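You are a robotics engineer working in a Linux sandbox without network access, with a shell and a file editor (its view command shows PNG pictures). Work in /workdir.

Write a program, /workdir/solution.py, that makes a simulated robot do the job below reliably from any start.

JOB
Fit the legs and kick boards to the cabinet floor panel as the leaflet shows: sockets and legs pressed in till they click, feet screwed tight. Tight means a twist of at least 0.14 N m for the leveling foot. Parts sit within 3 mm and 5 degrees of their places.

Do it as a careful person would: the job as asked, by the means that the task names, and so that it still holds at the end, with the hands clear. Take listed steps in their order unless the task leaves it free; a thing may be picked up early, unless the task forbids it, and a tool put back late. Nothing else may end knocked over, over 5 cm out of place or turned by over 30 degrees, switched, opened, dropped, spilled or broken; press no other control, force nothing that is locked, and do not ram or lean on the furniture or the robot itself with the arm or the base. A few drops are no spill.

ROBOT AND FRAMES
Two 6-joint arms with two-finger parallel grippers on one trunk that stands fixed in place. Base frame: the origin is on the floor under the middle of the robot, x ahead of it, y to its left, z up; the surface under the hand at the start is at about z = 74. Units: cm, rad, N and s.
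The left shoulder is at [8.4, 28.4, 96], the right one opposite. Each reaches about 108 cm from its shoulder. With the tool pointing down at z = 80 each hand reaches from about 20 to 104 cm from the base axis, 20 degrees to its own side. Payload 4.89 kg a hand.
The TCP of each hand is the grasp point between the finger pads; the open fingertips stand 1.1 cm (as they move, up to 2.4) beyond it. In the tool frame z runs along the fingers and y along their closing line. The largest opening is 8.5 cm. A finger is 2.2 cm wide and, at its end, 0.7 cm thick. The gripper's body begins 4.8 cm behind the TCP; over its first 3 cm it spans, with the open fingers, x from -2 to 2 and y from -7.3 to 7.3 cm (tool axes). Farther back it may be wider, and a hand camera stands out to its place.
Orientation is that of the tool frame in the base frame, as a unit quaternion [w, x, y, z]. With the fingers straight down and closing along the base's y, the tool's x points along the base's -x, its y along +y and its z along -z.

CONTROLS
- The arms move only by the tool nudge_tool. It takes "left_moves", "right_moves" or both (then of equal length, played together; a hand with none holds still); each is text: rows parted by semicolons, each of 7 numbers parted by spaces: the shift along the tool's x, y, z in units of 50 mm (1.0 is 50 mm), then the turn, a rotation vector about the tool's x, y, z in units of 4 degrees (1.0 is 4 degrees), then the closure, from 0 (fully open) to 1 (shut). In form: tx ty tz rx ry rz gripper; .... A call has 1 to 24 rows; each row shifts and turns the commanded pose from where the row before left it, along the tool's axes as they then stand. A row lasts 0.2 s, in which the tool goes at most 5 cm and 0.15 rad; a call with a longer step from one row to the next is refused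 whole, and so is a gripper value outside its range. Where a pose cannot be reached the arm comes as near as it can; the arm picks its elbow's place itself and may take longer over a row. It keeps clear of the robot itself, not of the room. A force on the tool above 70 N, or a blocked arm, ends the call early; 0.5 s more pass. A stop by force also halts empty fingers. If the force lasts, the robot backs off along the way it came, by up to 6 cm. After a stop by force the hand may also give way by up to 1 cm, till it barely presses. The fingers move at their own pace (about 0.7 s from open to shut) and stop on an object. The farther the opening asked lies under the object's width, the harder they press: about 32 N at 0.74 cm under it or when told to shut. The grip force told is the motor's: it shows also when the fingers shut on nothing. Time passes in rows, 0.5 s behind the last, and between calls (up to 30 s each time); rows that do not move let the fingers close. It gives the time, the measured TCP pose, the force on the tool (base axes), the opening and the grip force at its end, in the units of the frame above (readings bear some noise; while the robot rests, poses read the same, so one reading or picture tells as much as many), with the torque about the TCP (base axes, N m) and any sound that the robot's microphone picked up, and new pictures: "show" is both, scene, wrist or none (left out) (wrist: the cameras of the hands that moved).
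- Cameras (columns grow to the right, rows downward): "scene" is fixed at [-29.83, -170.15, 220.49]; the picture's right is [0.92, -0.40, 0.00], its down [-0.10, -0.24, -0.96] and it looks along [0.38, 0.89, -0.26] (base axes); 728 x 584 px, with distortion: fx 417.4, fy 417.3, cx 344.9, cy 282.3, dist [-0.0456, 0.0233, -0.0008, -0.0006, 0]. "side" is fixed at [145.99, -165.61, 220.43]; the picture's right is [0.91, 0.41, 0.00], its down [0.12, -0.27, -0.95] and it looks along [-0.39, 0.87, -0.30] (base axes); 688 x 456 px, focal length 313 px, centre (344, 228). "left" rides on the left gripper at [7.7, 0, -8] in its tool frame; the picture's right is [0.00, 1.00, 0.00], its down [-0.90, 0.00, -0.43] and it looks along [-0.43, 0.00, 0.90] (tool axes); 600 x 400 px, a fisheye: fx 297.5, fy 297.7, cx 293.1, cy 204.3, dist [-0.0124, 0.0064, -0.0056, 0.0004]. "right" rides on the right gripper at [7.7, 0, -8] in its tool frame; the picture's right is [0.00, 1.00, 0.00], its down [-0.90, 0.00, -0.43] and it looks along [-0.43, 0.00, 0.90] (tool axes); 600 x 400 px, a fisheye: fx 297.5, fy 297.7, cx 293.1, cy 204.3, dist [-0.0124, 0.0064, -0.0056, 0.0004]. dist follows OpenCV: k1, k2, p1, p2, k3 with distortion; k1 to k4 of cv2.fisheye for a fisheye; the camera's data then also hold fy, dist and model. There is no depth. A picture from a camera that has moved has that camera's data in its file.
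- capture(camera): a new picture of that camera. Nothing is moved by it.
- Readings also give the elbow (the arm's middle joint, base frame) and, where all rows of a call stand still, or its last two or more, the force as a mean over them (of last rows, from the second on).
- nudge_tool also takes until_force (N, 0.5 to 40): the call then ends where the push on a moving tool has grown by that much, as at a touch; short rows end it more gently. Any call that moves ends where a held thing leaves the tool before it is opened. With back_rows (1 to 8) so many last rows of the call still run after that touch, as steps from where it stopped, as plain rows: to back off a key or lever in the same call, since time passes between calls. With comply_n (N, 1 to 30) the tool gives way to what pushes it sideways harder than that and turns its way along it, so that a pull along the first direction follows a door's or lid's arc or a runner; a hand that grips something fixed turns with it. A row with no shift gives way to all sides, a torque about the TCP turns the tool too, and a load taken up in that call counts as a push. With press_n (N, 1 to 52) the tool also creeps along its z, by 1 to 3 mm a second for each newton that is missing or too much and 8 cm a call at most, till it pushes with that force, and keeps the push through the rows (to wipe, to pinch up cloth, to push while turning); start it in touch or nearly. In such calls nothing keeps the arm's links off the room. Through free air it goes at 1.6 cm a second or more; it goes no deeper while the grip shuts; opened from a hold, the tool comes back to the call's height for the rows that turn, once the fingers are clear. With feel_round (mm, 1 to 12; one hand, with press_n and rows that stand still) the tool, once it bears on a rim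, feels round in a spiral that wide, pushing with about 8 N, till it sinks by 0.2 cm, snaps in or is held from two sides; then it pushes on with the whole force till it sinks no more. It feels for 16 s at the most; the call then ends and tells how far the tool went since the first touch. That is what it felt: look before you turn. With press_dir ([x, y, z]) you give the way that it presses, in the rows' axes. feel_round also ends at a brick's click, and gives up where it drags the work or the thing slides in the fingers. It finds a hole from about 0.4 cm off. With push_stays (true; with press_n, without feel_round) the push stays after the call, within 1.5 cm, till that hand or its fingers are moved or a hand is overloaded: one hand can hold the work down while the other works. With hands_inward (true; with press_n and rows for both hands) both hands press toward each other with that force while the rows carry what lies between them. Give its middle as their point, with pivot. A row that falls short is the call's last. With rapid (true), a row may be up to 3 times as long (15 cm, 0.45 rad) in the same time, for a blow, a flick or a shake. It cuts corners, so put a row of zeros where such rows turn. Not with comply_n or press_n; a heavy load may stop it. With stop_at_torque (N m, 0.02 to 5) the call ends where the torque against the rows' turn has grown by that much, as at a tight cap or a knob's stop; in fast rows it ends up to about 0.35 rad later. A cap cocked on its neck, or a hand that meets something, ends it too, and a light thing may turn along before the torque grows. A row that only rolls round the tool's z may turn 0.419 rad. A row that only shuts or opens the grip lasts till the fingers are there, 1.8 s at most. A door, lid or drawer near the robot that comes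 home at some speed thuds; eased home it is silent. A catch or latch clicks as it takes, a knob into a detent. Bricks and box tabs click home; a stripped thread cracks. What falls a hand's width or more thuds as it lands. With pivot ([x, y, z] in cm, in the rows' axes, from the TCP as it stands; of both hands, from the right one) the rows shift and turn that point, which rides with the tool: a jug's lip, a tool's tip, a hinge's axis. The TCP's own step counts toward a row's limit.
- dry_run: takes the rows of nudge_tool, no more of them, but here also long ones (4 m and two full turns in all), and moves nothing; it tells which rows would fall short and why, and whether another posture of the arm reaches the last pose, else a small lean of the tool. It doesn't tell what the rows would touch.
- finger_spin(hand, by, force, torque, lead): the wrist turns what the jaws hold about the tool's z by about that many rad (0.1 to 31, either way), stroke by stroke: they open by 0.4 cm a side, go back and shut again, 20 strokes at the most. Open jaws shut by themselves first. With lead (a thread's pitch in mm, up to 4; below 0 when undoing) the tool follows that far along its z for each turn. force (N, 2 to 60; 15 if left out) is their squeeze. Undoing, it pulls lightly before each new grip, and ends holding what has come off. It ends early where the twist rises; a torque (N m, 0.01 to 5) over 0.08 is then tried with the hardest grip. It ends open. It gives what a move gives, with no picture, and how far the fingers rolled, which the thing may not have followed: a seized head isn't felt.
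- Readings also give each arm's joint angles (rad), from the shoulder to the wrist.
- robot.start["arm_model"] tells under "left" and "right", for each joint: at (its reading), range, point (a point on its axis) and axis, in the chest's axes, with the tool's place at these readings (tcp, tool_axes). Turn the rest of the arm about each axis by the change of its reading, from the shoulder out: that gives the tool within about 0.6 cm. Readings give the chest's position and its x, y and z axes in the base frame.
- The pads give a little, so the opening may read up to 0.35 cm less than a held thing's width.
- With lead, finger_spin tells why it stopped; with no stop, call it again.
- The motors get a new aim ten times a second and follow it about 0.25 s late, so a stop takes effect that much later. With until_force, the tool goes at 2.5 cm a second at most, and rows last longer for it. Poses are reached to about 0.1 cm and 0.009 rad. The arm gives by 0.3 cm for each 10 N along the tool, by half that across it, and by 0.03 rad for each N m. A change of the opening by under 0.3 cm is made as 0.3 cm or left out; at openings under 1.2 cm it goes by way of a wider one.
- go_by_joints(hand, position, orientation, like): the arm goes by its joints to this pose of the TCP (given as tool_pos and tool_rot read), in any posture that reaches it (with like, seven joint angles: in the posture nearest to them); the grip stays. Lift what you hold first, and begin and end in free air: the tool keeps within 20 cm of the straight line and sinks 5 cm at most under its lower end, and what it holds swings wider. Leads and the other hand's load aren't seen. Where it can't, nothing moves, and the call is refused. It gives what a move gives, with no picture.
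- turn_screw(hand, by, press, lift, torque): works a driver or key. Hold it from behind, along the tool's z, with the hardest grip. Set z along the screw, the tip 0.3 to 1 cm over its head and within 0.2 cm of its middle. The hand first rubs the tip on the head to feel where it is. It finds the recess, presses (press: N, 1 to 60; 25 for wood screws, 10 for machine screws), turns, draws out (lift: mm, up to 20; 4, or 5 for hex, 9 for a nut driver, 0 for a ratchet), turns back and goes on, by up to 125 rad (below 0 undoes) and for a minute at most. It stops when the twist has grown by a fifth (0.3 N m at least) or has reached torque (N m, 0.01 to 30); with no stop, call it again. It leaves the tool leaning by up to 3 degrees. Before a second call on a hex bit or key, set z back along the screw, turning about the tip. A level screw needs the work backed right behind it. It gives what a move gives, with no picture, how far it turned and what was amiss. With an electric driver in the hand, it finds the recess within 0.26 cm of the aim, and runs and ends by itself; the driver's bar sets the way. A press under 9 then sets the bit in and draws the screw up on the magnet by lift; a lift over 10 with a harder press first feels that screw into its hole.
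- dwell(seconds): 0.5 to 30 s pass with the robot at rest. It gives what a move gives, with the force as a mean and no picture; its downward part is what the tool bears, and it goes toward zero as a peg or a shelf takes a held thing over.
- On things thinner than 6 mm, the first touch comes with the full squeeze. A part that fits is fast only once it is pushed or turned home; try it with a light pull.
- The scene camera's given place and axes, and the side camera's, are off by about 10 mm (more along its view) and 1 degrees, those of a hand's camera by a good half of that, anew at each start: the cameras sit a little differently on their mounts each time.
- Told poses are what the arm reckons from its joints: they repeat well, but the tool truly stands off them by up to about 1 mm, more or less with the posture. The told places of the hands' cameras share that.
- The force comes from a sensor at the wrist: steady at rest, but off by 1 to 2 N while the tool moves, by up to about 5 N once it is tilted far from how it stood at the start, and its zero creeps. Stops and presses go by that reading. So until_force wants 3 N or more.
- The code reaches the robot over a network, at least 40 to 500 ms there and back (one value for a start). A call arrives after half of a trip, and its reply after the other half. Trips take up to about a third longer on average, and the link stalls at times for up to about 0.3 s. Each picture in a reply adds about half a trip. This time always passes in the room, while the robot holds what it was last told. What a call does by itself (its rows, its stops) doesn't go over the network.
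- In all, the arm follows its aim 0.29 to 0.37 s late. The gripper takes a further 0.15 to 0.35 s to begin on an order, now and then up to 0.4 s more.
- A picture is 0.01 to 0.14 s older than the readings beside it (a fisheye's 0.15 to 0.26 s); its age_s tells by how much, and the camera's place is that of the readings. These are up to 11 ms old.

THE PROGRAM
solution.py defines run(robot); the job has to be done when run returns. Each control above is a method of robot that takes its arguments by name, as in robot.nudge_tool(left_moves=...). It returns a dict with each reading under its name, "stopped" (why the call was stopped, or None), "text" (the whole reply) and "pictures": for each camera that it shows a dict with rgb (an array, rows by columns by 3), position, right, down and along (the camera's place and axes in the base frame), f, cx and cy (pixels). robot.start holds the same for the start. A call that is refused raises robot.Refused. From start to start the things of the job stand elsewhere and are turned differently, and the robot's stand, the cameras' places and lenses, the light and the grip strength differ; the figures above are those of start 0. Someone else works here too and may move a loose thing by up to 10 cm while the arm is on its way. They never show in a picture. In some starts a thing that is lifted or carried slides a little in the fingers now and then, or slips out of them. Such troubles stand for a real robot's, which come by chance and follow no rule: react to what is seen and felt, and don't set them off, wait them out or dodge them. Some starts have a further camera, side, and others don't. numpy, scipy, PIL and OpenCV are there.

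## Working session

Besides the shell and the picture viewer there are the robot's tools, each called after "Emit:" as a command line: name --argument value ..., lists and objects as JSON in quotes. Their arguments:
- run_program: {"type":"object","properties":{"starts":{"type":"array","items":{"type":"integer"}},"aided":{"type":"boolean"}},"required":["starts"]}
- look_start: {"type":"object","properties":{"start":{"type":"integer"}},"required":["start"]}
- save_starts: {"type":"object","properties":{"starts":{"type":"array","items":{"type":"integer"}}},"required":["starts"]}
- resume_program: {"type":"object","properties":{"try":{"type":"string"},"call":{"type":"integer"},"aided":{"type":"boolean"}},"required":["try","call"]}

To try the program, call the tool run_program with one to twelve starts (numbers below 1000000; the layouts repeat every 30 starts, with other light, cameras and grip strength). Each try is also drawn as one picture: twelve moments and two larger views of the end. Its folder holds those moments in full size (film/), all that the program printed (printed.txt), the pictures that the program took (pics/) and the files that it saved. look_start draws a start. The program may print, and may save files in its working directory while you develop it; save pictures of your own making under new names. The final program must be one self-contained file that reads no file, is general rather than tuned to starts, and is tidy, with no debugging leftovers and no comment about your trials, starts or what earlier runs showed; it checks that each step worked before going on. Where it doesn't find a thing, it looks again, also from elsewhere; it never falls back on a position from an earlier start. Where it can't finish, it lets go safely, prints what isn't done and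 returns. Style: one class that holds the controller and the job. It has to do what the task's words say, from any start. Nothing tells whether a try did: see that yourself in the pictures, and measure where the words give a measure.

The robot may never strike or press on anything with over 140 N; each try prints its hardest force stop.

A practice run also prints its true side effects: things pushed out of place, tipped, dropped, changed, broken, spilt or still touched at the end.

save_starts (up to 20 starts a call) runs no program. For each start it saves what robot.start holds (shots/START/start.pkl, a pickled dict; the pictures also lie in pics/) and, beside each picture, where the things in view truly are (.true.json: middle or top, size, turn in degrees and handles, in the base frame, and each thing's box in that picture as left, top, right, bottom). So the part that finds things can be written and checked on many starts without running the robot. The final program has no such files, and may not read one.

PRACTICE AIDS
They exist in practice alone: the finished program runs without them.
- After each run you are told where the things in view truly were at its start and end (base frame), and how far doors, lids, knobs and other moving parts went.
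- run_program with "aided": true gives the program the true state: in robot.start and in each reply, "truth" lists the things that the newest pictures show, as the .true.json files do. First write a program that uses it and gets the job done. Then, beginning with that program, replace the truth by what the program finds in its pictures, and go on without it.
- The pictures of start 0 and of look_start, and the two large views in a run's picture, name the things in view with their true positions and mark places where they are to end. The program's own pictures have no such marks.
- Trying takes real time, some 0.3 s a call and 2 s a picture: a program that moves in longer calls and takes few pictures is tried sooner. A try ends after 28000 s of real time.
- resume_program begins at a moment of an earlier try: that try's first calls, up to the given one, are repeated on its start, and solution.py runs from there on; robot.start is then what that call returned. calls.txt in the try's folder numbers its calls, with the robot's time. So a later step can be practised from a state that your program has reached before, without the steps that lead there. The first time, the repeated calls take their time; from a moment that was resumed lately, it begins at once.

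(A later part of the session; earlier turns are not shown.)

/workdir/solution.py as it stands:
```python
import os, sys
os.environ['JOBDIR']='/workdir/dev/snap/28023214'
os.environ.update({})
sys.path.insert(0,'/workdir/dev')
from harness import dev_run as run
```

```bash
cd /workdir; ls; ls dev dev/job; wc dev/job/*.py; cat dev/build.py
```

```text
dev
pics
runs
shots
solution.py
start0
view
dev:
__pycache__
all.sh
base.py
bore.pkl
build.py
cal
cal0.py
cal0_right.npy
ds.py
harness.py
hooks.py
job
judge.py
keep
kin.py
m1.py
m2.py
m3.py
mo.py
mont.py
snap
summ.py
summ2.py
t1.py
t10.py
t11.py
t12.py
t13.py
t14.py
t15.py
t16.py
t17.py
t18.py
t19.py
t2.py
t20.py
t21.py
t22.py
t23.py
t24.py
t25.py
t26.py
t27.py
t28.py
t29.py
t3.py
t30.py
t31.py
t32.py
t33.py
t34.py
t35.py
t36.py
t37.py
t38.py
t39.py
t4.py
t40.py
t41.py
t42.py
t5.py
t6.py
t7.py
t8.py
t9.py
t_kin.py
top.py
vis.py

dev/job:
a_geometry.py
b_solids.py
c_parts.py
d_vision.py
e_search.py
f_plan.py
g_job.py
  167  1003  7110 dev/job/a_geometry.py
  105   562  4654 dev/job/b_solids.py
   89   690  5035 dev/job/c_parts.py
  206  1393 11240 dev/job/d_vision.py
  196  1306 10252 dev/job/e_search.py
  272  1930 15222 dev/job/f_plan.py
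  855  4963 44158 dev/job/g_job.py
 1890 11847 97671 total
import sys,glob,shutil,os,time
if sys.argv[1:2]==['dev']:
    d='/workdir/dev/snap/'+time.strftime('%d%H%M%S'); shutil.copytree('/workdir/dev/job',d)
    open('/workdir/solution.py','w').write(f"import os, sys\nos.environ['JOBDIR']={d!r}\nos.environ.update({dict(zip(('RESUME','PRE'),sys.argv[2:]))!r})\nsys.path.insert(0,'/workdir/dev')\nfrom harness import dev_run as run\n")
else:
    open('/workdir/solution.py','w').write(''.join(open(f).read() for f in sorted(glob.glob('/workdir/dev/job/[a-z]_*.py'))))
```

```bash
cd /workdir; sed -n 1,430p dev/job/g_job.py
```

```text
# ------------------------------------------------------------------------------------ job

# Zones that the hands keep out of, from the panel's middle: other furniture stands beside the table.
KEEP_OUT = [box((-17, 70), (52, 110), (TABLE, 90)), box((15, 70), (58, 110), (90, 170)),
            box((-17, 70), (80, 110), (90, 170))]
NOT_YET_SEEN = [box((-30, 70), (-80, 80), (TABLE, 88)), box((20, 70), (-35, 35), (TABLE, 115))]
TABLE_TOP = box((52, 150), (-90, 90), (TABLE - 9, TABLE))
PARKED = {hand: frame((50, 45 * side, 108)) @ DOWN for hand, side in SIDE.items()}
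OTHER_HAND = {"left": "right", "right": "left"}

# Where to look, from the panel's middle (ahead, to the hand's side), and from where (yaw, slant).
PANEL_VIEWS = ((0, 4, 75, 28), (0, 0, 0, 8), (0, 12, -85, 33))
SUPPLY_VIEWS = ((-15, 22, -35, 8), (12, 24, 0, 13), (0, 42, 0, 13), (3, 42, 80, 28), (-15, 34, 50, 12))
SUPPLIES = {"right": (RACK, (SIDE_BOARD, FRONT_BOARD), (LEG, CONNECTOR)), "left": (TRAY, (SOCKET, FOOT))}

# Offsets along and across the camera's view that are tried in turn when a part lands on a rim.
OFFSETS = [(0, 0)] * 2 + [(sign * along, sign * across) for along, across in (
    (0.1, 0), (0, 0.08), (0.1, 0.08), (0.1, -0.08), (0.2, 0), (0, 0.17), (0.2, 0.1), (0.2, -0.1), (0.3, 0))
    for sign in (-1, 1)]
# The foot's thread in cm a turn; the twists in N m that count as tight, and as the end of the thread.
PITCH, TIGHT, HARD_STOP = 0.4, 0.23, 0.45
MOST_TROUBLES, MOST_TRIES = 25, 7


def make_steps():
    """The leaflet's steps. Each place has its pose on the panel, the height above it at which the
    part begins to enter, the force to try that with, and the height at which the hand lets go."""
    def spot(shape, pose, entry, probe, release=0.0):
        return Record(shape=shape, pose=pose, entry=entry, probe=probe, release=release,
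                      part=None, done=False, tries=0)

    return [[spot(SOCKET, shift(x, y, 1.6), 1.2, 12) for x, y, _ in HOLES],
            [spot(LEG, shift(x, y, 5.6), 2.0, 5) for x, y, _ in HOLES],
            [spot(FRONT_BOARD, shift(-12.3, 1.335, 5.0) @ turn(Z, -90.0), 5.97, 3)],
            [spot(SIDE_BOARD, shift(1.36, -13.3, 5.0), 4.06, 3)],
            [spot(CONNECTOR, shift(-12.3, -13.3, 5.0), 8.16, 4, 4.0)],
            [spot(FOOT, shift(x, y, 9.9), 1.82, 5) for x, y, _ in HOLES]]


def supplier(shape):
    """The hand on whose side parts of this shape are laid out."""
    return "left" if shape is SOCKET or shape is FOOT else "right"


class Assembler:
    """Drives one hand at a time, with the other parked. A step that fails raises RuntimeError."""

    def __init__(self, robot):
        self.robot, self.readings, self.clicked, self.pops = robot, robot.start, False, 0
        self.hand, self.held, self.opening = "left", None, 8.5
        self.aim = self.tool()
        self.cameras = {hand: Record(correction=np.eye(4), wood=np.array([220.0, 193, 137])) for hand in SIDE}
        self.room, self.surveyed = shift(82, -8, 0), False
        self.fixed, self.loose, self.snags = {}, [], []
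        self.steps = make_steps()
        self.spots = sum(self.steps, [])

    # What is known of the room

    @property
    def panel(self):
        return self.fixed["panel"]

    def fixtures(self):
        return [thing for thing in self.fixed.values() if thing.shape is not LEAFLET]

    def fitted(self, but=None):
        return [Record(shape=spot.shape, pose=self.panel.pose @ spot.part)
                for spot in self.spots if spot.part is not None and spot is not but]

    def solids(self, but=None):
        """The solids of all known things but one, for telling what hides what."""
        things = [*self.fixed.values(), *self.loose, *self.fitted(but)]
        return [solid for solid in solids_of([thing for thing in things if thing is not but])
                if solid.half.min() > 0.02]

    def scene(self, hand, but=None):
        """What a hand has to keep clear of: the ground, all other things, and grips that failed."""
        side = -SIDE[hand]
        things = [box((30, 58), sorted((37 * side, 66 * side)), (104, 150))]
        things += posed(KEEP_OUT + ([] if self.surveyed else NOT_YET_SEEN), self.room)
        solids = self.solids(but)
        flat = [solid.half[:2].min() > 10 and solid.pose[2, 2] > 0.9 for solid in solids]
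        return Record(ground=[TABLE_TOP] + [solid for solid, low in zip(solids, flat) if low],
                      things=things + [solid for solid, low in zip(solids, flat) if not low], snags=self.snags)

    def needed(self, shape):
        return sum(spot.shape is shape and spot.part is None for spot in self.spots)

    def missing(self, shape):
        """How many parts of a shape are still needed and not known."""
        return max(0, self.needed(shape) - sum(thing.shape is shape for thing in self.loose))

    def remember(self, shape, pose, score=1.0, inspected=False):
        """Adds a loose part. A leg's bore is the sum of the evidence for where its bore points."""
        self.loose.append(Record(shape=shape, pose=pose, score=score, inspected=inspected, doubted=False,
                                 bore=np.zeros(3)))
        return self.loose[-1]

    def update(self, thing, pose, views):
        """Notes the pose in which the views show a loose part, a leg with its bore end first."""
        if thing.shape is LEG:
            thing.bore += bore_evidence(pose, views, self.solids(thing)) * pose[:3, 2]
            pose = pose if thing.bore @ pose[:3, 2] >= 0 else unspun(LEG, pose @ DOWN)
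        thing.pose = pose

    def forget(self, thing):
        self.loose = [other for other in self.loose if other is not thing]

    # Moving the hand

    def reading(self, name):
        return np.array(self.readings[f"{self.hand}_{name}"])

    def tool(self):
        return frame(self.reading("tool_pos"), Rotation.from_quat(np.roll(self.reading("tool_rot"), -1)).as_matrix())

    def bulk(self, but=None):
        """The opening, the scene and the load with which the hand moves now."""
        gap = self.held.width if self.held else self.opening
        return gap, self.scene(self.hand, but), load_balls(self.held) if self.held else NO_LOAD

    def listen(self):
        """Notes the last call's sounds: a push fit snaps as it goes home, and pops as it comes out."""
        heard = " ".join(re.findall("^heard.*", self.readings["text"], re.MULTILINE))
        for sound in re.findall("snap|pop", heard):
            self.clicked = sound == "snap"
            self.pops = max(0, self.pops + (-1 if self.clicked else 1))

    def follow(self, poses, settle=2, **stops):
        """Leads the commanded pose through poses, one a row. Tells whether nothing stopped it."""
        poses = [self.aim, *poses, *[poses[-1]] * settle]
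        closure = 1 if self.held else np.clip(1 - self.opening / 8.5, 0, 1)
        steps = [difference(np.eye(4), inverse(before) @ after) for before, after in zip(poses, poses[1:])]
        rows = [" ".join(f"{number:.5f}" for number in (*step[:3] / 5, *np.degrees(step[3:]) / 4, closure))
                for step in steps]
        stopped = None
        while rows and not stopped:
            self.readings = self.robot.nudge_tool(**{f"{self.hand}_moves": ";".join(rows[:24])}, **stops)
            rows, stopped = rows[24:], self.readings["stopped"]
            self.listen()
        self.aim = self.tool() if stopped else poses[-1]
        if self.held and self.reading("finger_gap") < self.held.width - 0.7:
            name, self.held = self.held.shape.name, None
            raise RuntimeError(f"the {name} is not in the fingers")
        return not stopped

    def glide(self, pose, step=2.0, **stops):
        """A straight move that begins without load on the tool."""
        self.aim = self.tool()
        return self.follow(between(self.aim, pose, step), **stops)

    def feel(self, pose, step=0.5, force=5.0):
        """A straight move that ends at a touch. Tells how far short of the pose it ended."""
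        self.glide(pose, step, until_force=force)
        return apart(self.tool(), pose)[0]

    def sink(self, depth, force, step=0.1):
        """Lowers the tool by about depth, or till it bears down with the force."""
        return self.glide(pressing(raised(self.tool(), -depth), force), step, until_force=force)

    def set_opening(self, opening):
        self.held, self.opening = None, min(opening, 8.5)
        self.follow([self.aim], 0)

    def travel(self, pose, opening=None):
        """Goes to a pose by a clear route, feeling its way down among the parts."""
        self.aim = self.tool()
        gap, scene, load = self.bulk()
        opening = self.opening if opening is None or self.held else opening
        stretches = plan_route(self.hand, self.aim, pose, gap if self.held else max(gap, opening), scene, load)
        if stretches is None:
            raise RuntimeError("there is no clear route")
        up, across, down = stretches
        high = (down[:, 2, 3] > 88) | (len(down) == 1)
        arrived = len(up) == 1 and apart(self.aim, up[0])[0] < 0.1 or self.follow(up, 0)
        self.opening = opening
        arrived = arrived and self.follow([*across, across[-1], *down[high]])
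        if arrived and not high.all():
            arrived = self.feel(pose) < 0.5
        if not arrived or apart(self.tool(), pose)[0] > 1:
            raise RuntimeError("the hand was stopped on its way")

    def park(self):
        if apart(self.tool(), PARKED[self.hand])[0] > 1:
            self.travel(PARKED[self.hand])

    def use(self, hand):
        if hand != self.hand:
            self.park()
            self.hand = hand
            self.aim, self.opening = self.tool(), float(self.reading("finger_gap"))

    # Looking

    def view(self, picture, tool, gap):
        camera = self.cameras[self.hand]
        return make_view(picture, tool, gap, camera.correction, camera.wood)

    def look(self):
        picture = self.robot.capture(camera=self.hand)["pictures"][self.hand]
        return self.view(picture, self.tool(), float(self.reading("finger_gap")))

    def look_at(self, target, distance, azimuth, slant, lowest=94):
        """A list with a view of the target from about that direction; empty if there is none."""
        gap, scene, load = self.bulk()
        pose = plan_view(self.hand, np.array(target), distance, azimuth, slant, lowest,
                         gap if self.held else 8.5, scene, load)
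        if pose is None:
            return []
        self.travel(pose, 8.5)
        return [self.look()]

    def look_round(self, table, twist=0):
        side, views = SIDE[self.hand], []
        for entry in table:
            ahead, aside, yaw, slant = entry
            middle = self.panel.pose if entry in PANEL_VIEWS else self.room
            target = (*middle[:2, 3] + (ahead, side * aside), TABLE + 1)
            views += self.look_at(target, 31, 180 - side * (yaw + twist), slant + abs(twist) / 4)
        return views

    def find_panel(self):
        """Finds the panel roughly. The camera is not calibrated yet, so each view is taken by itself."""
        self.use("right")
        for target, azimuth in (((80, -8), 180), ((80, 12), 220), ((76, -28), 150), ((88, -5), 240)):
            for view in self.look_at((*target, TABLE), 42, azimuth, 18):
                self.cameras[self.hand].wood = likely_wood(view, shift(*target, TABLE + 2))
                views = [self.view(*view.shot)]
                found = search(PANEL, views, ((62, -35), (102, 25)))
                if found and outline_fit(PANEL, found[0].pose, views) > 0.5:
                    found[0].pose = max(found[0].pose @ turn(Z, np.array([0.0, 180.0])),
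                                        key=lambda pose: agreement(PANEL, pose, views))
                    self.fixed["panel"], self.room = found[0], shift(*found[0].pose[:2, 3], 0)
                    return
        raise RuntimeError("the floor panel is not found")

    def calibrate_camera(self):
        """Finds how the hand's camera sits on its mount; gives the views that this took."""
        camera, views = self.cameras[self.hand], []
        for twist in (0, 30, -30):
            views += self.look_round(PANEL_VIEWS, twist)
            fit = calibrate(views, self.panel.pose) or (twist and calibrate(views[-3:], self.panel.pose))
            if fit:
                camera.correction, self.panel.pose = fit
                camera.wood = np.median(colours([self.view(*view.shot) for view in views],
                                                place(self.panel.pose, PANEL.paints[0][1])), 0)
                return [self.view(*view.shot) for view in views]
        raise RuntimeError(f"the {self.hand} camera does not find the panel's holes")

    def supply_area(self, hand, wide=False):
        """The low and high corner of the hand's side of the table; if wide, with the panel's place."""
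        corners = self.room[:2, 3] + np.array([(-32, -22 if wide else 8), (32, 62 + 6 * wide)]) * (1, SIDE[hand])
        return corners.min(0), corners.max(0)

    def find_fixed(self, shape, views, area):
        """Finds a holder or the leaflet. One that is known keeps its place unless another fits much better."""
        found, least = search(shape, views, area, wanted=3), 0.27
        if shape.name in self.fixed:
            least = max(least, 1.3 * agreement(shape, self.fixed[shape.name].pose, views))
        if found and found[0].score > least:
            self.fixed[shape.name] = found[0]
        if shape.name not in self.fixed:
            raise RuntimeError(f"the {shape.name} is not found")

    def find_parts(self, shapes, views, area, spare=0):
        """Adds to the loose parts the best finds for the missing ones of these shapes, and so many spare."""
        counts = {shape.name: self.missing(shape) and self.missing(shape) + spare for shape in shapes}
        found, known = [], self.loose + self.fitted()
        for shape in shapes:
            if counts[shape.name]:
                others = self.solids() + solids_of(distinct(found, counts, 0.52, known))
                found += search(shape, views, area, self.fixtures(), others, counts[shape.name])
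        for thing in distinct(found, counts, 0.3, known):
            self.update(self.remember(thing.shape, thing.pose, thing.score), thing.pose, views)

    def inspect(self, thing):
        """Looks closely at a loose part from two sides or more. Tells whether it is there; if not, forgets it."""
        shape, others, views = thing.shape, self.solids(thing), []
        lying = 25 < lean(thing.pose[:3, 2]) < 155 and shape.size < 6
        azimuths = heading(thing.pose[:3, 2]) + np.array([0, 180]) if lying else np.array([120, 240])
        thing.inspected = False
        for twist, slant in ((0, 38), (70, 38), (10, 58)):
            middle = thing.pose[:3, 3]
            for azimuth in azimuths + twist:
                views += self.look_at(middle, 14 + shape.size, azimuth, slant, 88)
            found = search(shape, views, (middle[:2] - 3.5, middle[:2] + 3.5), self.fixtures(), others)
            kept = rated(shape, settle(shape, thing.pose, views, self.fixtures(), others), views, others)
            best = max([kept, *found], key=lambda fit: fit.score)
            if best.score > 0.45 or outline_fit(shape, best.pose, views, others) > 0.65:
                self.update(thing, best.pose, views)
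                thing.score, thing.inspected = best.score, True
                if shape is not LEG or np.linalg.norm(thing.bore) > 0.4:
                    break
        if not thing.inspected:
            self.forget(thing)
        return thing.inspected

    def survey(self, views, twist, wide=False):
        """Finds the holder on the hand's side, and those of its parts that are not seen where they were."""
        holder, *groups = SUPPLIES[self.hand]
        views = views + self.look_round(SUPPLY_VIEWS, twist)
        area, middle = self.supply_area(self.hand), self.room[:2, 3]
        self.find_fixed(holder, views, (area[0] + 11 - 8 * wide, area[1] - 11 + 8 * wide))
        if "leaflet" not in self.fixed:
            self.find_fixed(LEAFLET, views, (middle + (18, -25), middle + (45, 25)))
            self.fixed["leaflet"].pose = slid_sideways(self.fixed["leaflet"], views)
        self.loose = [thing for thing in self.loose if supplier(thing.shape) != self.hand
                      or agreement(thing.shape, thing.pose, views, self.solids(thing)) > max(0.3, 0.8 * thing.score)]
        for group in groups:
            self.find_parts(group, views, self.supply_area(self.hand, wide))

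    def confirm_parts(self, things=()):
        """Inspects these parts, or else those that were not seen clearly. Finds beyond need are dropped."""
        for thing in things or [thing for thing in self.loose if thing.score < 0.5]:
            sure = sum(other.shape is thing.shape and (other.inspected or other.score >= 0.5) and other is not thing
                       for other in self.loose)
            if sure >= self.needed(thing.shape):
                self.forget(thing)
            elif not thing.inspected:
                self.use("left" if thing.pose[1, 3] > self.panel.pose[1, 3] else "right")
                self.inspect(thing)

    def find_missing(self, twist):
        """Looks from more directions, at last also across the table, while parts are missing."""
        self.confirm_parts()
        for more, across in ((50, False), (-50, False), (0, True)):
            for side, (_, *groups) in SUPPLIES.items():
                if any(self.missing(shape) for shape in sum(groups, ())):
                    self.use(OTHER_HAND[side] if across else side)
                    views = self.look_round(PANEL_VIEWS + SUPPLY_VIEWS, twist + more)
                    for group in groups:
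                        self.find_parts(group, views, self.supply_area(self.hand, wide=True), spare=2)
                    self.confirm_parts()

    def find_things(self, twist):
        self.find_panel()
        for hand in ("right", "left"):
            self.use(hand)
            self.survey(self.calibrate_camera(), twist)
        self.surveyed = True
        self.find_missing(twist)

    def look_again(self, shape, twist):
        """Surveys the panel and a shape's side of the table, where things are not as they were."""
        self.use(supplier(shape))
        views = self.look_round(PANEL_VIEWS, twist)
        self.sight_panel(views, wide=True)
        self.survey(views, twist, wide=True)
        self.find_missing(twist)

    def assembly(self):
        """The panel with what is fitted to it, as one shape."""
        parts = [(PANEL, np.eye(4))] + [(spot.shape, spot.part) for spot in self.spots if spot.done]
        whole = Record(**vars(PANEL))
        whole.solids = [solid for shape, pose in parts for solid in posed(shape.solids, pose)]
        order = np.random.default_rng(0).permutation(sum(len(shape.points) for shape, _ in parts))
        whole.points = np.concatenate([place(pose, shape.points) for shape, pose in parts])[order]
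        whole.along, whole.normal = (np.concatenate([getattr(shape, name) @ pose[:3, :3].T for shape, pose in parts])[order]
                                     for name in ("along", "normal"))
        return whole

    def held_solids(self):
        return posed(self.held.shape.solids, self.tool() @ self.held.pose) if self.held else []

    def sight_panel(self, views, wide=False):
        """Brings the panel's pose up to date; tells whether it was seen."""
        whole, others = self.assembly(), solids_of(self.loose) + self.held_solids()
        starts = [self.panel.pose]
        if wide:
            middle = self.panel.pose[:2, 3]
            starts += [thing.pose for thing in search(PANEL, views, (middle - 12, middle + 12))[:2]
                       if apart(thing.pose, self.panel.pose)[1] < 60]
        poses = [hunt(whole, start, views, [0.3, 0.3, 0.1, 0.15, 0.15, 1.2], others) for start in starts]
        score, pose = max(((outline_fit(whole, pose, views, others), pose) for pose in poses), key=lambda fit: fit[0])
        if score > 0.45:
            self.panel.pose = pose
        return score > 0.45

    def relocate_panel(self):
        """Looks for the panel from several sides, in case it was moved."""
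        if not any(self.sight_panel(self.look_round(PANEL_VIEWS, twist), wide=True) for twist in (0, 35, -35)):
            raise RuntimeError("the floor panel is not found again")

    def sight_held(self, view):
        """Measures how the part lies in the fingers; tells whether that is about as it was thought."""
        held, tool = self.held, self.tool()
        pads = shift(0, 0, fingertip(held.width) - 0.8)

        def fit(swing, slide, tilt, doubt):
            start = tool @ pads @ turn(Y, swing) @ inverse(pads) @ held.pose
            pose = hunt(held.shape, start, [view], [slide, 0.08, slide, 1.0, tilt, 0.6], axes=tool[:3, :3])
            return Record(pose=pose, swing=swing, score=outline_fit(held.shape, pose, [view]) - doubt)

        fits = [fit(0.0, 0.12, 1.2, 0), fit(0.0, 0.3, 4, 0.02), fit(0.0, 0.8, 12, 0.05)]
        if max(each.score for each in fits) < 0.42:
            fits += [fit(swing, 0.8, 12, 0.1) for swing in np.arange(30.0, 360, 30)]
        best = max(fits, key=lambda fit: fit.score)
        if best.score > 0.35:
            held.pose = inverse(tool) @ best.pose
        return best.score > 0.35 and not best.swing

    def sight_part(self, spot, views):
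        """Measures how a part stands at its place; tells whether it is there."""
        shape, others = spot.shape, self.solids(spot)
        goal = self.panel.pose @ spot.pose
        poses = [refine(shape, raised(goal, height), views, [0.15, 0.15, 0.4, 1.5, 1.5, 1], others)
                 for height in np.arange(0, spot.entry, 0.6)]
        score, pose = max(((agreement(shape, pose, views, others), pose) for pose in poses), key=lambda fit: fit[0])
        spot.part = inverse(self.panel.pose) @ pose if score > 0.4 else None
        return score > 0.4

    # Taking and leaving parts

    def best_plan(self, things, target, limit=25.0):
        best = None
        for margin in (2.0, 1.0):
            for hand, thing in product((self.hand, OTHER_HAND[self.hand]), things):
                extra = (hand != self.hand) * 0.6 + (2 - margin)
                now = self.tool() if hand == self.hand else PARKED[hand]
                plan = plan_transfer(hand, now, thing, target, self.scene(hand, thing), margin, limit - extra)
                if plan:
                    best, limit = plan, plan.cost + extra
            if limit < 5:
                break
        return best

    def stopovers(self, spot):
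```

```bash
cd /workdir; sed -n 430,860p dev/job/g_job.py
```

```text
    def stopovers(self, spot):
        """Where a part can be set down on its way to the spot, with the costs of going on from there."""
        shape, goal = spot.shape, self.panel.pose @ spot.pose
        poses = resting_places(shape, self.fixtures(), self.scene(self.hand))
        onward = np.min([(least_costs(hand, shape, poses) + least_costs(hand, shape, goal[None])
                          + shape.grips.unhandy).min(1) for hand in SIDE], 0)
        return Record(poses=poses, costs=np.minimum(onward, 12) + 4, final=False, rise=LIFT)

    def candidates(self, shape):
        """The loose parts of a shape, upright ones first; but only those on the panel, if there are any."""
        things = sorted((thing for thing in self.loose if thing.shape is shape), key=lambda thing: lean(thing.pose[:3, 2]))
        return [thing for thing in things if ground([self.panel], thing.pose[None, :3, 3])[0] > TABLE] or things

    def choose(self, spot):
        """The best way to bring a loose part to the spot, or else to a better position for that."""
        things, goal = self.candidates(spot.shape), raised(self.panel.pose @ spot.pose, spot.release)
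        direct = self.best_plan(things, Record(poses=goal[None], costs=np.zeros(1), final=True,
                                               rise=spot.entry - spot.release + 2.5))
        if direct and direct.cost < 9:
            return direct
        return self.best_plan(things, self.stopovers(spot), direct.cost if direct else 35.0) or direct

    def take(self, plan):
        """Grips a part after a last look. Tells whether it did; if not, the plan is out of date."""
        thing, shape, expected = plan.thing, plan.thing.shape, plan.thing.pose
        self.use(plan.hand)
        self.travel(plan.pick @ shift(0, 0, -STAND_OFF), plan.opening)
        views, others = [self.look()], self.solids(thing)
        pose = hunt(shape, expected, views, [0.4, 0.4, 0.08, 1.5, 1.5, 4], others)
        if outline_fit(shape, pose, views, others) > 0.42:
            self.update(thing, pose, views)
        elif not thing.doubted:
            thing.doubted = True
            if not self.inspect(thing):
                raise RuntimeError(f"the {shape.name} is not where it was")
            return False
        distance, degrees = apart(expected, thing.pose)
        if distance > 0.6 or degrees > 8:
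            return False
        tool = thing.pose @ inverse(expected) @ plan.pick
        self.snags.append(tool)
        self.glide(tool @ shift(0, 0, 1 - STAND_OFF))
        if self.feel(tool) > 0.3:
            raise RuntimeError(f"the fingers met something beside the {shape.name}")
        self.forget(thing)
        self.held = Record(shape=shape, pose=inverse(self.tool()) @ thing.pose, width=plan.width,
                           opening=plan.opening, origin=thing.pose, entered=False)
        self.follow([self.aim], 1)
        if self.reading("finger_gap") > plan.width + 0.5:
            self.set_opening(plan.opening)
            raise RuntimeError(f"the {shape.name} is gripped askew")
        self.snags.pop()
        return True

    def let_go(self):
        self.aim = self.tool()
        self.set_opening(self.held.opening if self.held else self.opening)
        self.glide(self.tool() @ shift(0, 0, -STAND_OFF), 1.0)

    def put_down(self, goal):
        """Sets the held part down in a resting pose."""
        held = self.held
        self.travel(raised(goal, 3) @ inverse(held.pose))
        self.sight_held(self.look())
        self.glide(raised(goal, 1.5) @ inverse(held.pose))
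        self.feel(raised(goal, -0.3) @ inverse(held.pose), 0.15, 3.0)
        self.remember(held.shape, goal, inspected=lean(goal[:3, 2]) < 5).bore += 0.2 * goal[:3, 2]
        self.let_go()

    def put_aside(self):
        """Sets the held part down at the handiest free place, or else where it came from."""
        held = self.held
        self.glide(raised(self.tool(), 2))
        self.relocate_panel()
        goals = resting_places(held.shape, self.fixtures(), self.scene(self.hand))
        goals = (goals[:, None] @ held.shape.twins).reshape(-1, 4, 4)
        tools = goals @ inverse(held.pose)
        costs = (handling_costs(self.hand, tools, held.width, held.opening, LIFT, self.scene(self.hand))
                 + roll_costs(self.hand, self.tool()[None], tools)[0])
        self.put_down(goals[costs.argmin()] if np.isfinite(costs).any() else held.origin)

    def drag(self, things):
        """Slides one of the things out of its tight place, under the shut fingertips."""
        for thing, hand in product(things, (self.hand, OTHER_HAND[self.hand])):
            way = plan_drag(hand, thing, self.scene(hand, thing), self.fixtures())
            if way is not None:
                tool, offset = way
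                self.use(hand)
                self.travel(raised(tool, LIFT), 0.0)
                self.snags.append(tool)
                self.feel(raised(tool, -0.6), 0.2, 4.0)
                start = self.tool()
                self.follow([pressing(start, 10)])
                self.follow(between(self.aim, moved(self.aim, offset), 0.5), until_force=15)
                thing.pose, thing.inspected = moved(thing.pose, (self.tool() - start)[:3, 3] * (1, 1, 0)), False
                self.glide(raised(self.tool(), LIFT), 1.0)
                return self.inspect(thing)
        raise RuntimeError(f"no {things[0].shape.name} can be gripped where it lies")

    def fetch(self, spot):
        """Ends with a part for the spot in the hand; gives the pose in which it is to go there."""
        for _ in range(12):
            things = self.candidates(spot.shape)
            if not things:
                raise RuntimeError(f"no {spot.shape.name} is found")
            plan = self.choose(spot)
            if plan is None and not all(thing.inspected for thing in things):
                self.confirm_parts(things)
            elif plan is None:
                self.drag(things)
            elif not plan.thing.inspected and (lean(plan.thing.pose[:3, 2]) > 40 or spot.shape is CONNECTOR):
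                self.use(plan.hand)
                self.inspect(plan.thing)
            elif self.take(plan):
                self.glide(raised(self.tool(), LIFT), 0.6)
                if plan.final:
                    return raised(plan.goal, -spot.release)
                self.put_down(plan.goal)
        raise RuntimeError(f"the {spot.shape.name} cannot be taken")

    # Fitting parts

    def hover(self, spot, goal):
        """Holds the part beside its place, where the camera shows both; gives that view."""
        tool = goal @ inverse(self.held.pose)
        away = -goal[:3, 1] if spot.shape.size > 6 else -unit(tool[:3, 0] * (1, 1, 0))
        poses = np.array([moved(tool, aside * away + (spot.entry + height) * Z)
                          for aside in (4.5, 3, -4.5, 0) for height in (2.5, 4.5)])
        free = (leeway(self.hand, poses, *self.bulk()) > [1, 1, 0.03]).all(-1)
        self.travel(poses[free.argmax() if free.any() else -2])
        return self.look()

    def aim_by_sight(self, spot, goal):
        """Measures the held part and the panel; gives the pose that the part has to reach."""
        on_panel = inverse(self.panel.pose) @ goal
        view = self.hover(spot, goal)
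        if not self.sight_held(view):
            raise RuntimeError(f"the {spot.shape.name} lies badly in the fingers")
        if not self.sight_panel([view]):
            self.relocate_panel()
            view = self.hover(spot, self.panel.pose @ on_panel)
            self.sight_held(view)
            self.sight_panel([view])
        goal = self.panel.pose @ on_panel
        if spot.shape is CONNECTOR:
            goal = moved(goal, self.boards_offset(view, goal))
        return nearest_twin(spot.shape, goal, self.tool() @ self.held.pose)

    def boards_offset(self, view, corner):
        """How far the boards' ends, which have some play, lie from the corner given."""
        offset = np.zeros(3)
        for spot in self.spots:
            if spot.shape.size > 6:
                pose = refine(spot.shape, self.panel.pose @ spot.pose, [view], [0.1, 0.1, 0.02, 0.3, 0.05, 0.4],
                              self.solids(spot) + self.held_solids(), (3, 2, 1.5, 1.2))
                offset -= pose[:3, 1] * place(inverse(pose), corner[None, :3, 3] + 4 * Z)[0, 1]
        return offset

    def height_above(self, goal):
        return (self.tool() @ self.held.pose - goal)[2, 3]

    def line_up(self, goal):
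        """Brings the held part's lower end to where it is in goal; tells whether it was there already.

        The part's tilt is left alone: turning the wrist to and fro would stir up its backlash.
        """
        shape, pose = self.held.shape, self.tool() @ self.held.pose
        wanted = goal[:3, 3] + Z * (shape.points[:, 2].min() if shape.size < 6 else 0)
        tip = place(pose @ inverse(goal), wanted[None])[0]
        yaw = 0.0 if shape.round else np.degrees(difference(pose, goal)[5])
        if np.linalg.norm((wanted - tip) * (1, 1, 0.3)) < 0.035 and abs(yaw) < 0.12:
            return True
        self.glide(frame(wanted) @ turn(Z, yaw) @ frame(-tip) @ self.tool(), 1.0)
        return False

    def approach(self, spot, goal):
        """Brings the held part upright over its place; but first up, if it has slid down in the fingers."""
        if self.height_above(goal) < spot.entry + 1.8:
            self.glide(raised(self.tool(), spot.entry + 2.5 - self.height_above(goal)))
        self.glide(raised(goal, spot.entry + 1.8) @ inverse(self.held.pose))
        self.line_up(raised(goal, spot.entry + 1.0))

    def enter(self, spot, goal):
        """Tries gently to lower the held part past the rim of its place; tells whether it went."""
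        for _ in range(3):
            if self.line_up(raised(goal, spot.entry + 0.4)):
                break
        inside = spot.entry - (0.35 if spot.shape.round else 0.8)
        for _ in range(2):
            self.sink(self.height_above(goal) - inside + 0.2, spot.probe, 0.08)
            if self.height_above(goal) < inside:
                return True
        self.glide(raised(self.tool(), spot.entry + 1.0 - self.height_above(goal)))
        return False

    def insert(self, spot, goal):
        """Leads the held part into its place till it touches; gives the pose of its seat."""
        self.clicked = False
        for number, (along, across) in enumerate(OFFSETS):
            if number == 6:
                on_panel = inverse(self.panel.pose) @ goal
                self.relocate_panel()
                goal = self.panel.pose @ on_panel
            if number < 2 or number % 4 == 2:
                goal = self.aim_by_sight(spot, goal)
                self.approach(spot, goal)
            ahead = unit((self.tool() @ (self.held.pose[:, 3] - [*CAMERA, 1]))[:3] * (1, 1, 0))
            seat = moved(goal, along * ahead + across * np.cross(Z, ahead))
            if self.enter(spot, seat):
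                spot.part, self.held.entered = spot.pose, True
                return seat
        raise RuntimeError(f"the {spot.shape.name} does not enter its place")

    def press(self, forces, floor):
        """Bears down ever harder till there is a click, or the tool has sunk to the floor's height."""
        for force in forces:
            if self.clicked or self.tool()[2, 3] < floor:
                break
            self.sink(self.tool()[2, 3] - floor, force)
        return self.clicked

    def handiest(self, tools, gap, rise, but=None):
        """Changes to a hand that reaches one of the tool poses, and gives the best pose; or None."""
        for hand in (self.hand, OTHER_HAND[self.hand]):
            costs = handling_costs(hand, tools, gap, gap, rise, self.scene(hand, but))
            if np.isfinite(costs).any():
                self.use(hand)
                return tools[(costs + roll_costs(hand, self.tool()[None], tools)[0]).argmin()]
        return None

    def push_home(self, spot):
        """Pushes a part that stands in its place down with the fingertips; tells whether it is home."""
        shape = spot.shape
        gap = {"socket": 3.0, "leg": 1.6}.get(shape.name, 0.0)
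        middle = shape.rings[:, 0].mean() if shape.size > 6 else 0
        top = self.panel.pose @ spot.pose @ shift(middle, 0, shape.points[:, 2].max())
        tilts = np.arange(-40.0, 41, 10)[:, None]
        tools = (top @ LEG.twins @ turn(Y, tilts) @ DOWN @ shift(np.sign(tilts), 0, -fingertip(gap))).reshape(-1, 4, 4)
        height = spot.part[2, 3] - spot.pose[2, 3] + 2.5
        over = self.handiest(raised(tools, 0.4), gap, height, spot)
        if over is None:
            raise RuntimeError(f"the fingertips do not reach the {shape.name}")
        self.travel(raised(over, height), gap)
        self.clicked, home = False, over[2, 3] - 0.4
        self.feel(raised(over, -0.9), 0.3, 8.0)
        clicked = self.press((25, 33, 40) if shape.round else (14,), home - 0.5)
        above = self.tool()[2, 3] - home
        self.glide(raised(self.tool(), 5))
        return clicked or -0.4 < above < 0.3

    def square_up(self, spot):
        """Nudges the connector's outer faces true with the fingertips' sides, since it has play in its slots."""
        gap, fingers = 1.0, turn(Y, -np.arange(10.0, 51, 10))[:, None] @ shift(-1.1, 0, 0)
        fingers = (fingers @ turn(Z, np.array([0.0, 180.0])) @ DOWN @ shift(0, 0, -fingertip(gap))).reshape(-1, 4, 4)
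        for face in (shift(-0.95, 0.85, 0.5), shift(0.85, -0.95, 0.5) @ turn(Z, 90.0)):
            face = self.panel.pose @ spot.pose @ face
            beside = self.handiest(face @ shift(-1.2, 0, 0) @ fingers, gap, 6)
            if beside is not None:
                self.travel(beside, gap)
                self.feel(moved(beside, 1.3 * face[:3, 0]), 0.1, 6.0)
                self.glide(beside, 0.4)

    def arc(self, spot, axis, step):
        """Poses so many degrees apart on a clockwise turn about an axis, as far as the arm can go."""
        angles = np.arange(1, 330 // abs(step)) * step
        poses = axis @ turn(Z, -angles) @ inverse(axis) @ self.aim
        if self.held:
            poses = raised(poses, -PITCH * angles / 360)
        free = (leeway(self.hand, poses, *self.bulk(spot)[:2]) > [0.1, 0.1, 0.04]).all(-1)
        return poses[:np.argmin([*free, False])]

    def twist(self, axis):
        """The torque with which the hand turns the foot about its axis, with the sensor's zero in it."""
        lever = (self.tool() - axis)[:3, 3] / 100
        return self.reading("wrist_torque")[2] + np.cross(lever, self.reading("contact_force"))[2]

    def tighten(self, spot, axis, zero):
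        """Turns the foot on in small steps; tells whether it came up hard against the leg."""
        for pose in self.arc(spot, axis, 2.0)[:16]:
            self.follow([pose])
            if self.twist(axis) - zero > HARD_STOP:
                return True
        return False

    def stroke(self, spot, axis, near_the_end):
        """Turns the foot till it stops or the arm can go no farther. Tells how far it sank."""
        step, torque = (4.0, 0.12) if near_the_end else (7.5, 0.3)
        start, zero, poses = self.tool(), self.twist(axis), self.arc(spot, axis, step)
        most = PITCH * len(poses) * step / 360
        while len(poses) and not self.follow(raised(poses, -0.12), stop_at_torque=torque):
            poses = [] if self.tighten(spot, axis, zero) else self.arc(spot, axis, step)
        return min((start - self.tool())[2, 3], most)

    def screw_in(self, spot, seat):
        """Turns the held foot in, stroke by stroke; tells whether it ends right down and tight."""
        held, height, self.aim = self.held, self.height_above(seat), self.tool()
        axis, seated = frame((self.aim @ held.pose)[:3, 3]), self.aim[2, 3] - height
        for _ in range(40):
            height -= self.stroke(spot, axis, height < 0.6)
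            loaded = self.twist(axis)
            self.set_opening(held.width + 1.2)
            tight = loaded - self.twist(axis) > TIGHT
            self.follow([raised(self.aim, seated + height - self.aim[2, 3])], 0)
            back = self.arc(spot, axis, -7.5)
            if tight or not len(back):
                break
            self.follow(back)
            self.held = held
            self.follow([self.aim], 1)
        self.let_go()
        return tight and height < 0.35

    def secure(self, spot, seat):
        """Brings a part that has entered its place right home; tells whether that was felt or heard."""
        shape = spot.shape
        if shape is FOOT:
            self.sink(0.6, 4)
            return self.screw_in(spot, seat)
        if shape.round:
            home = self.press((28, 34, 40), self.tool()[2, 3] - self.height_above(seat) - 0.3)
        else:
            for step in (0.25, 0.1, 0.1):
                if self.height_above(seat) > spot.release + 0.05:
                    self.sink(self.height_above(seat) - spot.release - (step > 0.2) * 0.6, 5, step)
            home = self.height_above(seat) < 0.2
        self.let_go()
        return home

    def take_hold(self, spot, pose, target):
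        """Grips the part that stands in a spot, in a way that suits the target; gives the plan."""
        part, spot.part = spot.part, None
        thing = self.remember(spot.shape, pose, inspected=True)
        thing.doubted = True
        try:
            for _ in range(3):
                plan = self.best_plan([thing], target, 35.0)
                if plan and self.take(plan):
                    return plan
            raise RuntimeError(f"the {spot.shape.name} cannot be gripped in its place")
        finally:
            self.forget(thing)
            spot.part = None if self.held else part

    def mend(self, spot):
        """Looks at a part whose state is not known, and pushes or screws it home if it is there."""
        viewpoint = (self.panel.pose @ spot.pose)[:3, 3] + 2 * Z, 17 + spot.shape.size, 180, 35, 90
        views = self.look_at(*viewpoint)
        self.sight_panel(views)
        if not self.sight_part(spot, views):
            raise RuntimeError(f"the {spot.shape.name} is not at its place")
        seat, pose = self.panel.pose @ spot.pose, self.panel.pose @ spot.part
        if spot.shape is LEG and bore_evidence(pose, views, self.solids(spot)) < -0.3:
            plan = self.take_hold(spot, pose @ DOWN, self.stopovers(spot))
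            self.glide(raised(self.tool(), LIFT), 0.6)
            self.put_down(plan.goal)
            raise RuntimeError("the leg was upside down")
        if spot.shape is FOOT:
            self.take_hold(spot, pose, Record(poses=seat[None], costs=np.zeros(1), final=True, rise=2))
            spot.part, self.held.entered = spot.pose, True
            return self.screw_in(spot, seat) and self.push_home(spot)
        home = self.push_home(spot)
        if home and spot.shape is CONNECTOR:
            self.square_up(spot)
        return home and self.sight_part(spot, self.look_at(*viewpoint))

    def fit(self, spot):
        spot.tries += 1
        home = False
        if spot.part is None:
            if spot.tries > 1:
                self.look_again(spot.shape, (0, 35, -35)[(spot.tries + 1) % 3])
            home = self.secure(spot, self.insert(spot, self.fetch(spot)))
        if not (home or self.mend(spot)):
            raise RuntimeError(f"the {spot.shape.name} is not home")
        spot.part, spot.done = spot.pose, True

    # The whole job

    def next_spot(self):
        """The open place of the earliest unfinished step that lies farthest from its hand's arm.

        If something has popped out, the top part of each stack has to be pushed home again.
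        """
        def distance(spot):
            return np.linalg.norm((self.panel.pose @ spot.pose)[:3, 3] - PAN_AXIS * (1, SIDE[supplier(spot.shape)], 1))

        for stack in zip(self.steps[-1], self.steps[1], self.steps[0]) if self.pops else ():
            next((spot for spot in stack if spot.part is not None), stack[0]).done = False
        self.pops = 0
        for step in self.steps:
            if not all(spot.done for spot in step):
                return max((spot for spot in step if not spot.done), key=distance)
        return None

    def free_the_hand(self):
        """After trouble: leaves what is held in a safe place and draws the hand back."""
        if self.held and not self.held.entered:
            self.put_aside()
        elif self.held or self.tool()[2, 3] < 88:
            self.let_go()

    def work(self, troubles):
        if troubles:
            self.free_the_hand()
        if not self.surveyed:
            self.find_things((0, 35, -35)[troubles % 3])
        while spot := self.next_spot():
            self.fit(spot)
        self.park()

    def do_job(self):
        for troubles in range(MOST_TROUBLES):
            try:
                return self.work(troubles)
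            except (RuntimeError, self.robot.Refused) as trouble:
                print(f"Trouble: {trouble}.")
            if any(spot.tries >= MOST_TRIES and not spot.done for spot in self.spots):
                break
        for tidy_up in (self.free_the_hand, self.park):
            with suppress(RuntimeError, self.robot.Refused):
                tidy_up()
        print("Not done:", ", ".join(spot.shape.name for spot in self.spots if not spot.done) or "parking the hand")


def run(robot):
    Assembler(robot).do_job()
```

```bash
cd /workdir; python3 dev/build.py && python3 -c "import solution" && wc solution.py && sed -n 1,40p solution.py; cp -r dev/job dev/keep/v025
```

```text
 1890 11847 97671 solution.py
"""Fits sockets, legs, kick boards, corner connector and feet to a cabinet floor panel.

The hand cameras are calibrated on the panel's holes. Every part is then found by matching the
edges of a small solid model in several pictures. Grasps and paths are chosen with the arms'
kinematics and the same solids, and each step is checked by sight, sound or feel.
Lengths are in cm, poses are 4 x 4 matrices in the robot's base frame.
"""
import re
from contextlib import suppress
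from itertools import product
from types import SimpleNamespace as Record

import cv2
import numpy as np
from scipy.optimize import least_squares
from scipy.spatial.transform import Rotation

X, Y, Z = np.eye(3)
SIDE = {"left": 1, "right": -1}


# ---------------------------------------------------------------------------------- poses

def unit(v):
    return v / (np.linalg.norm(v, axis=-1, keepdims=True) + 1e-12)


def frame(position=(0, 0, 0), rotation=np.eye(3)):
    """A pose, or a stack of poses, from positions and rotation matrices."""
    position, rotation = np.asarray(position, float), np.asarray(rotation, float)
    pose = np.zeros(np.broadcast_shapes(position.shape[:-1], rotation.shape[:-2]) + (4, 4))
    pose[..., :3, :3], pose[..., :3, 3], pose[..., 3, 3] = rotation, position, 1
    return pose


def shift(x, y, z):
    return frame(np.stack(np.broadcast_arrays(x, y, z), -1))


def turn(axis, degrees):
```

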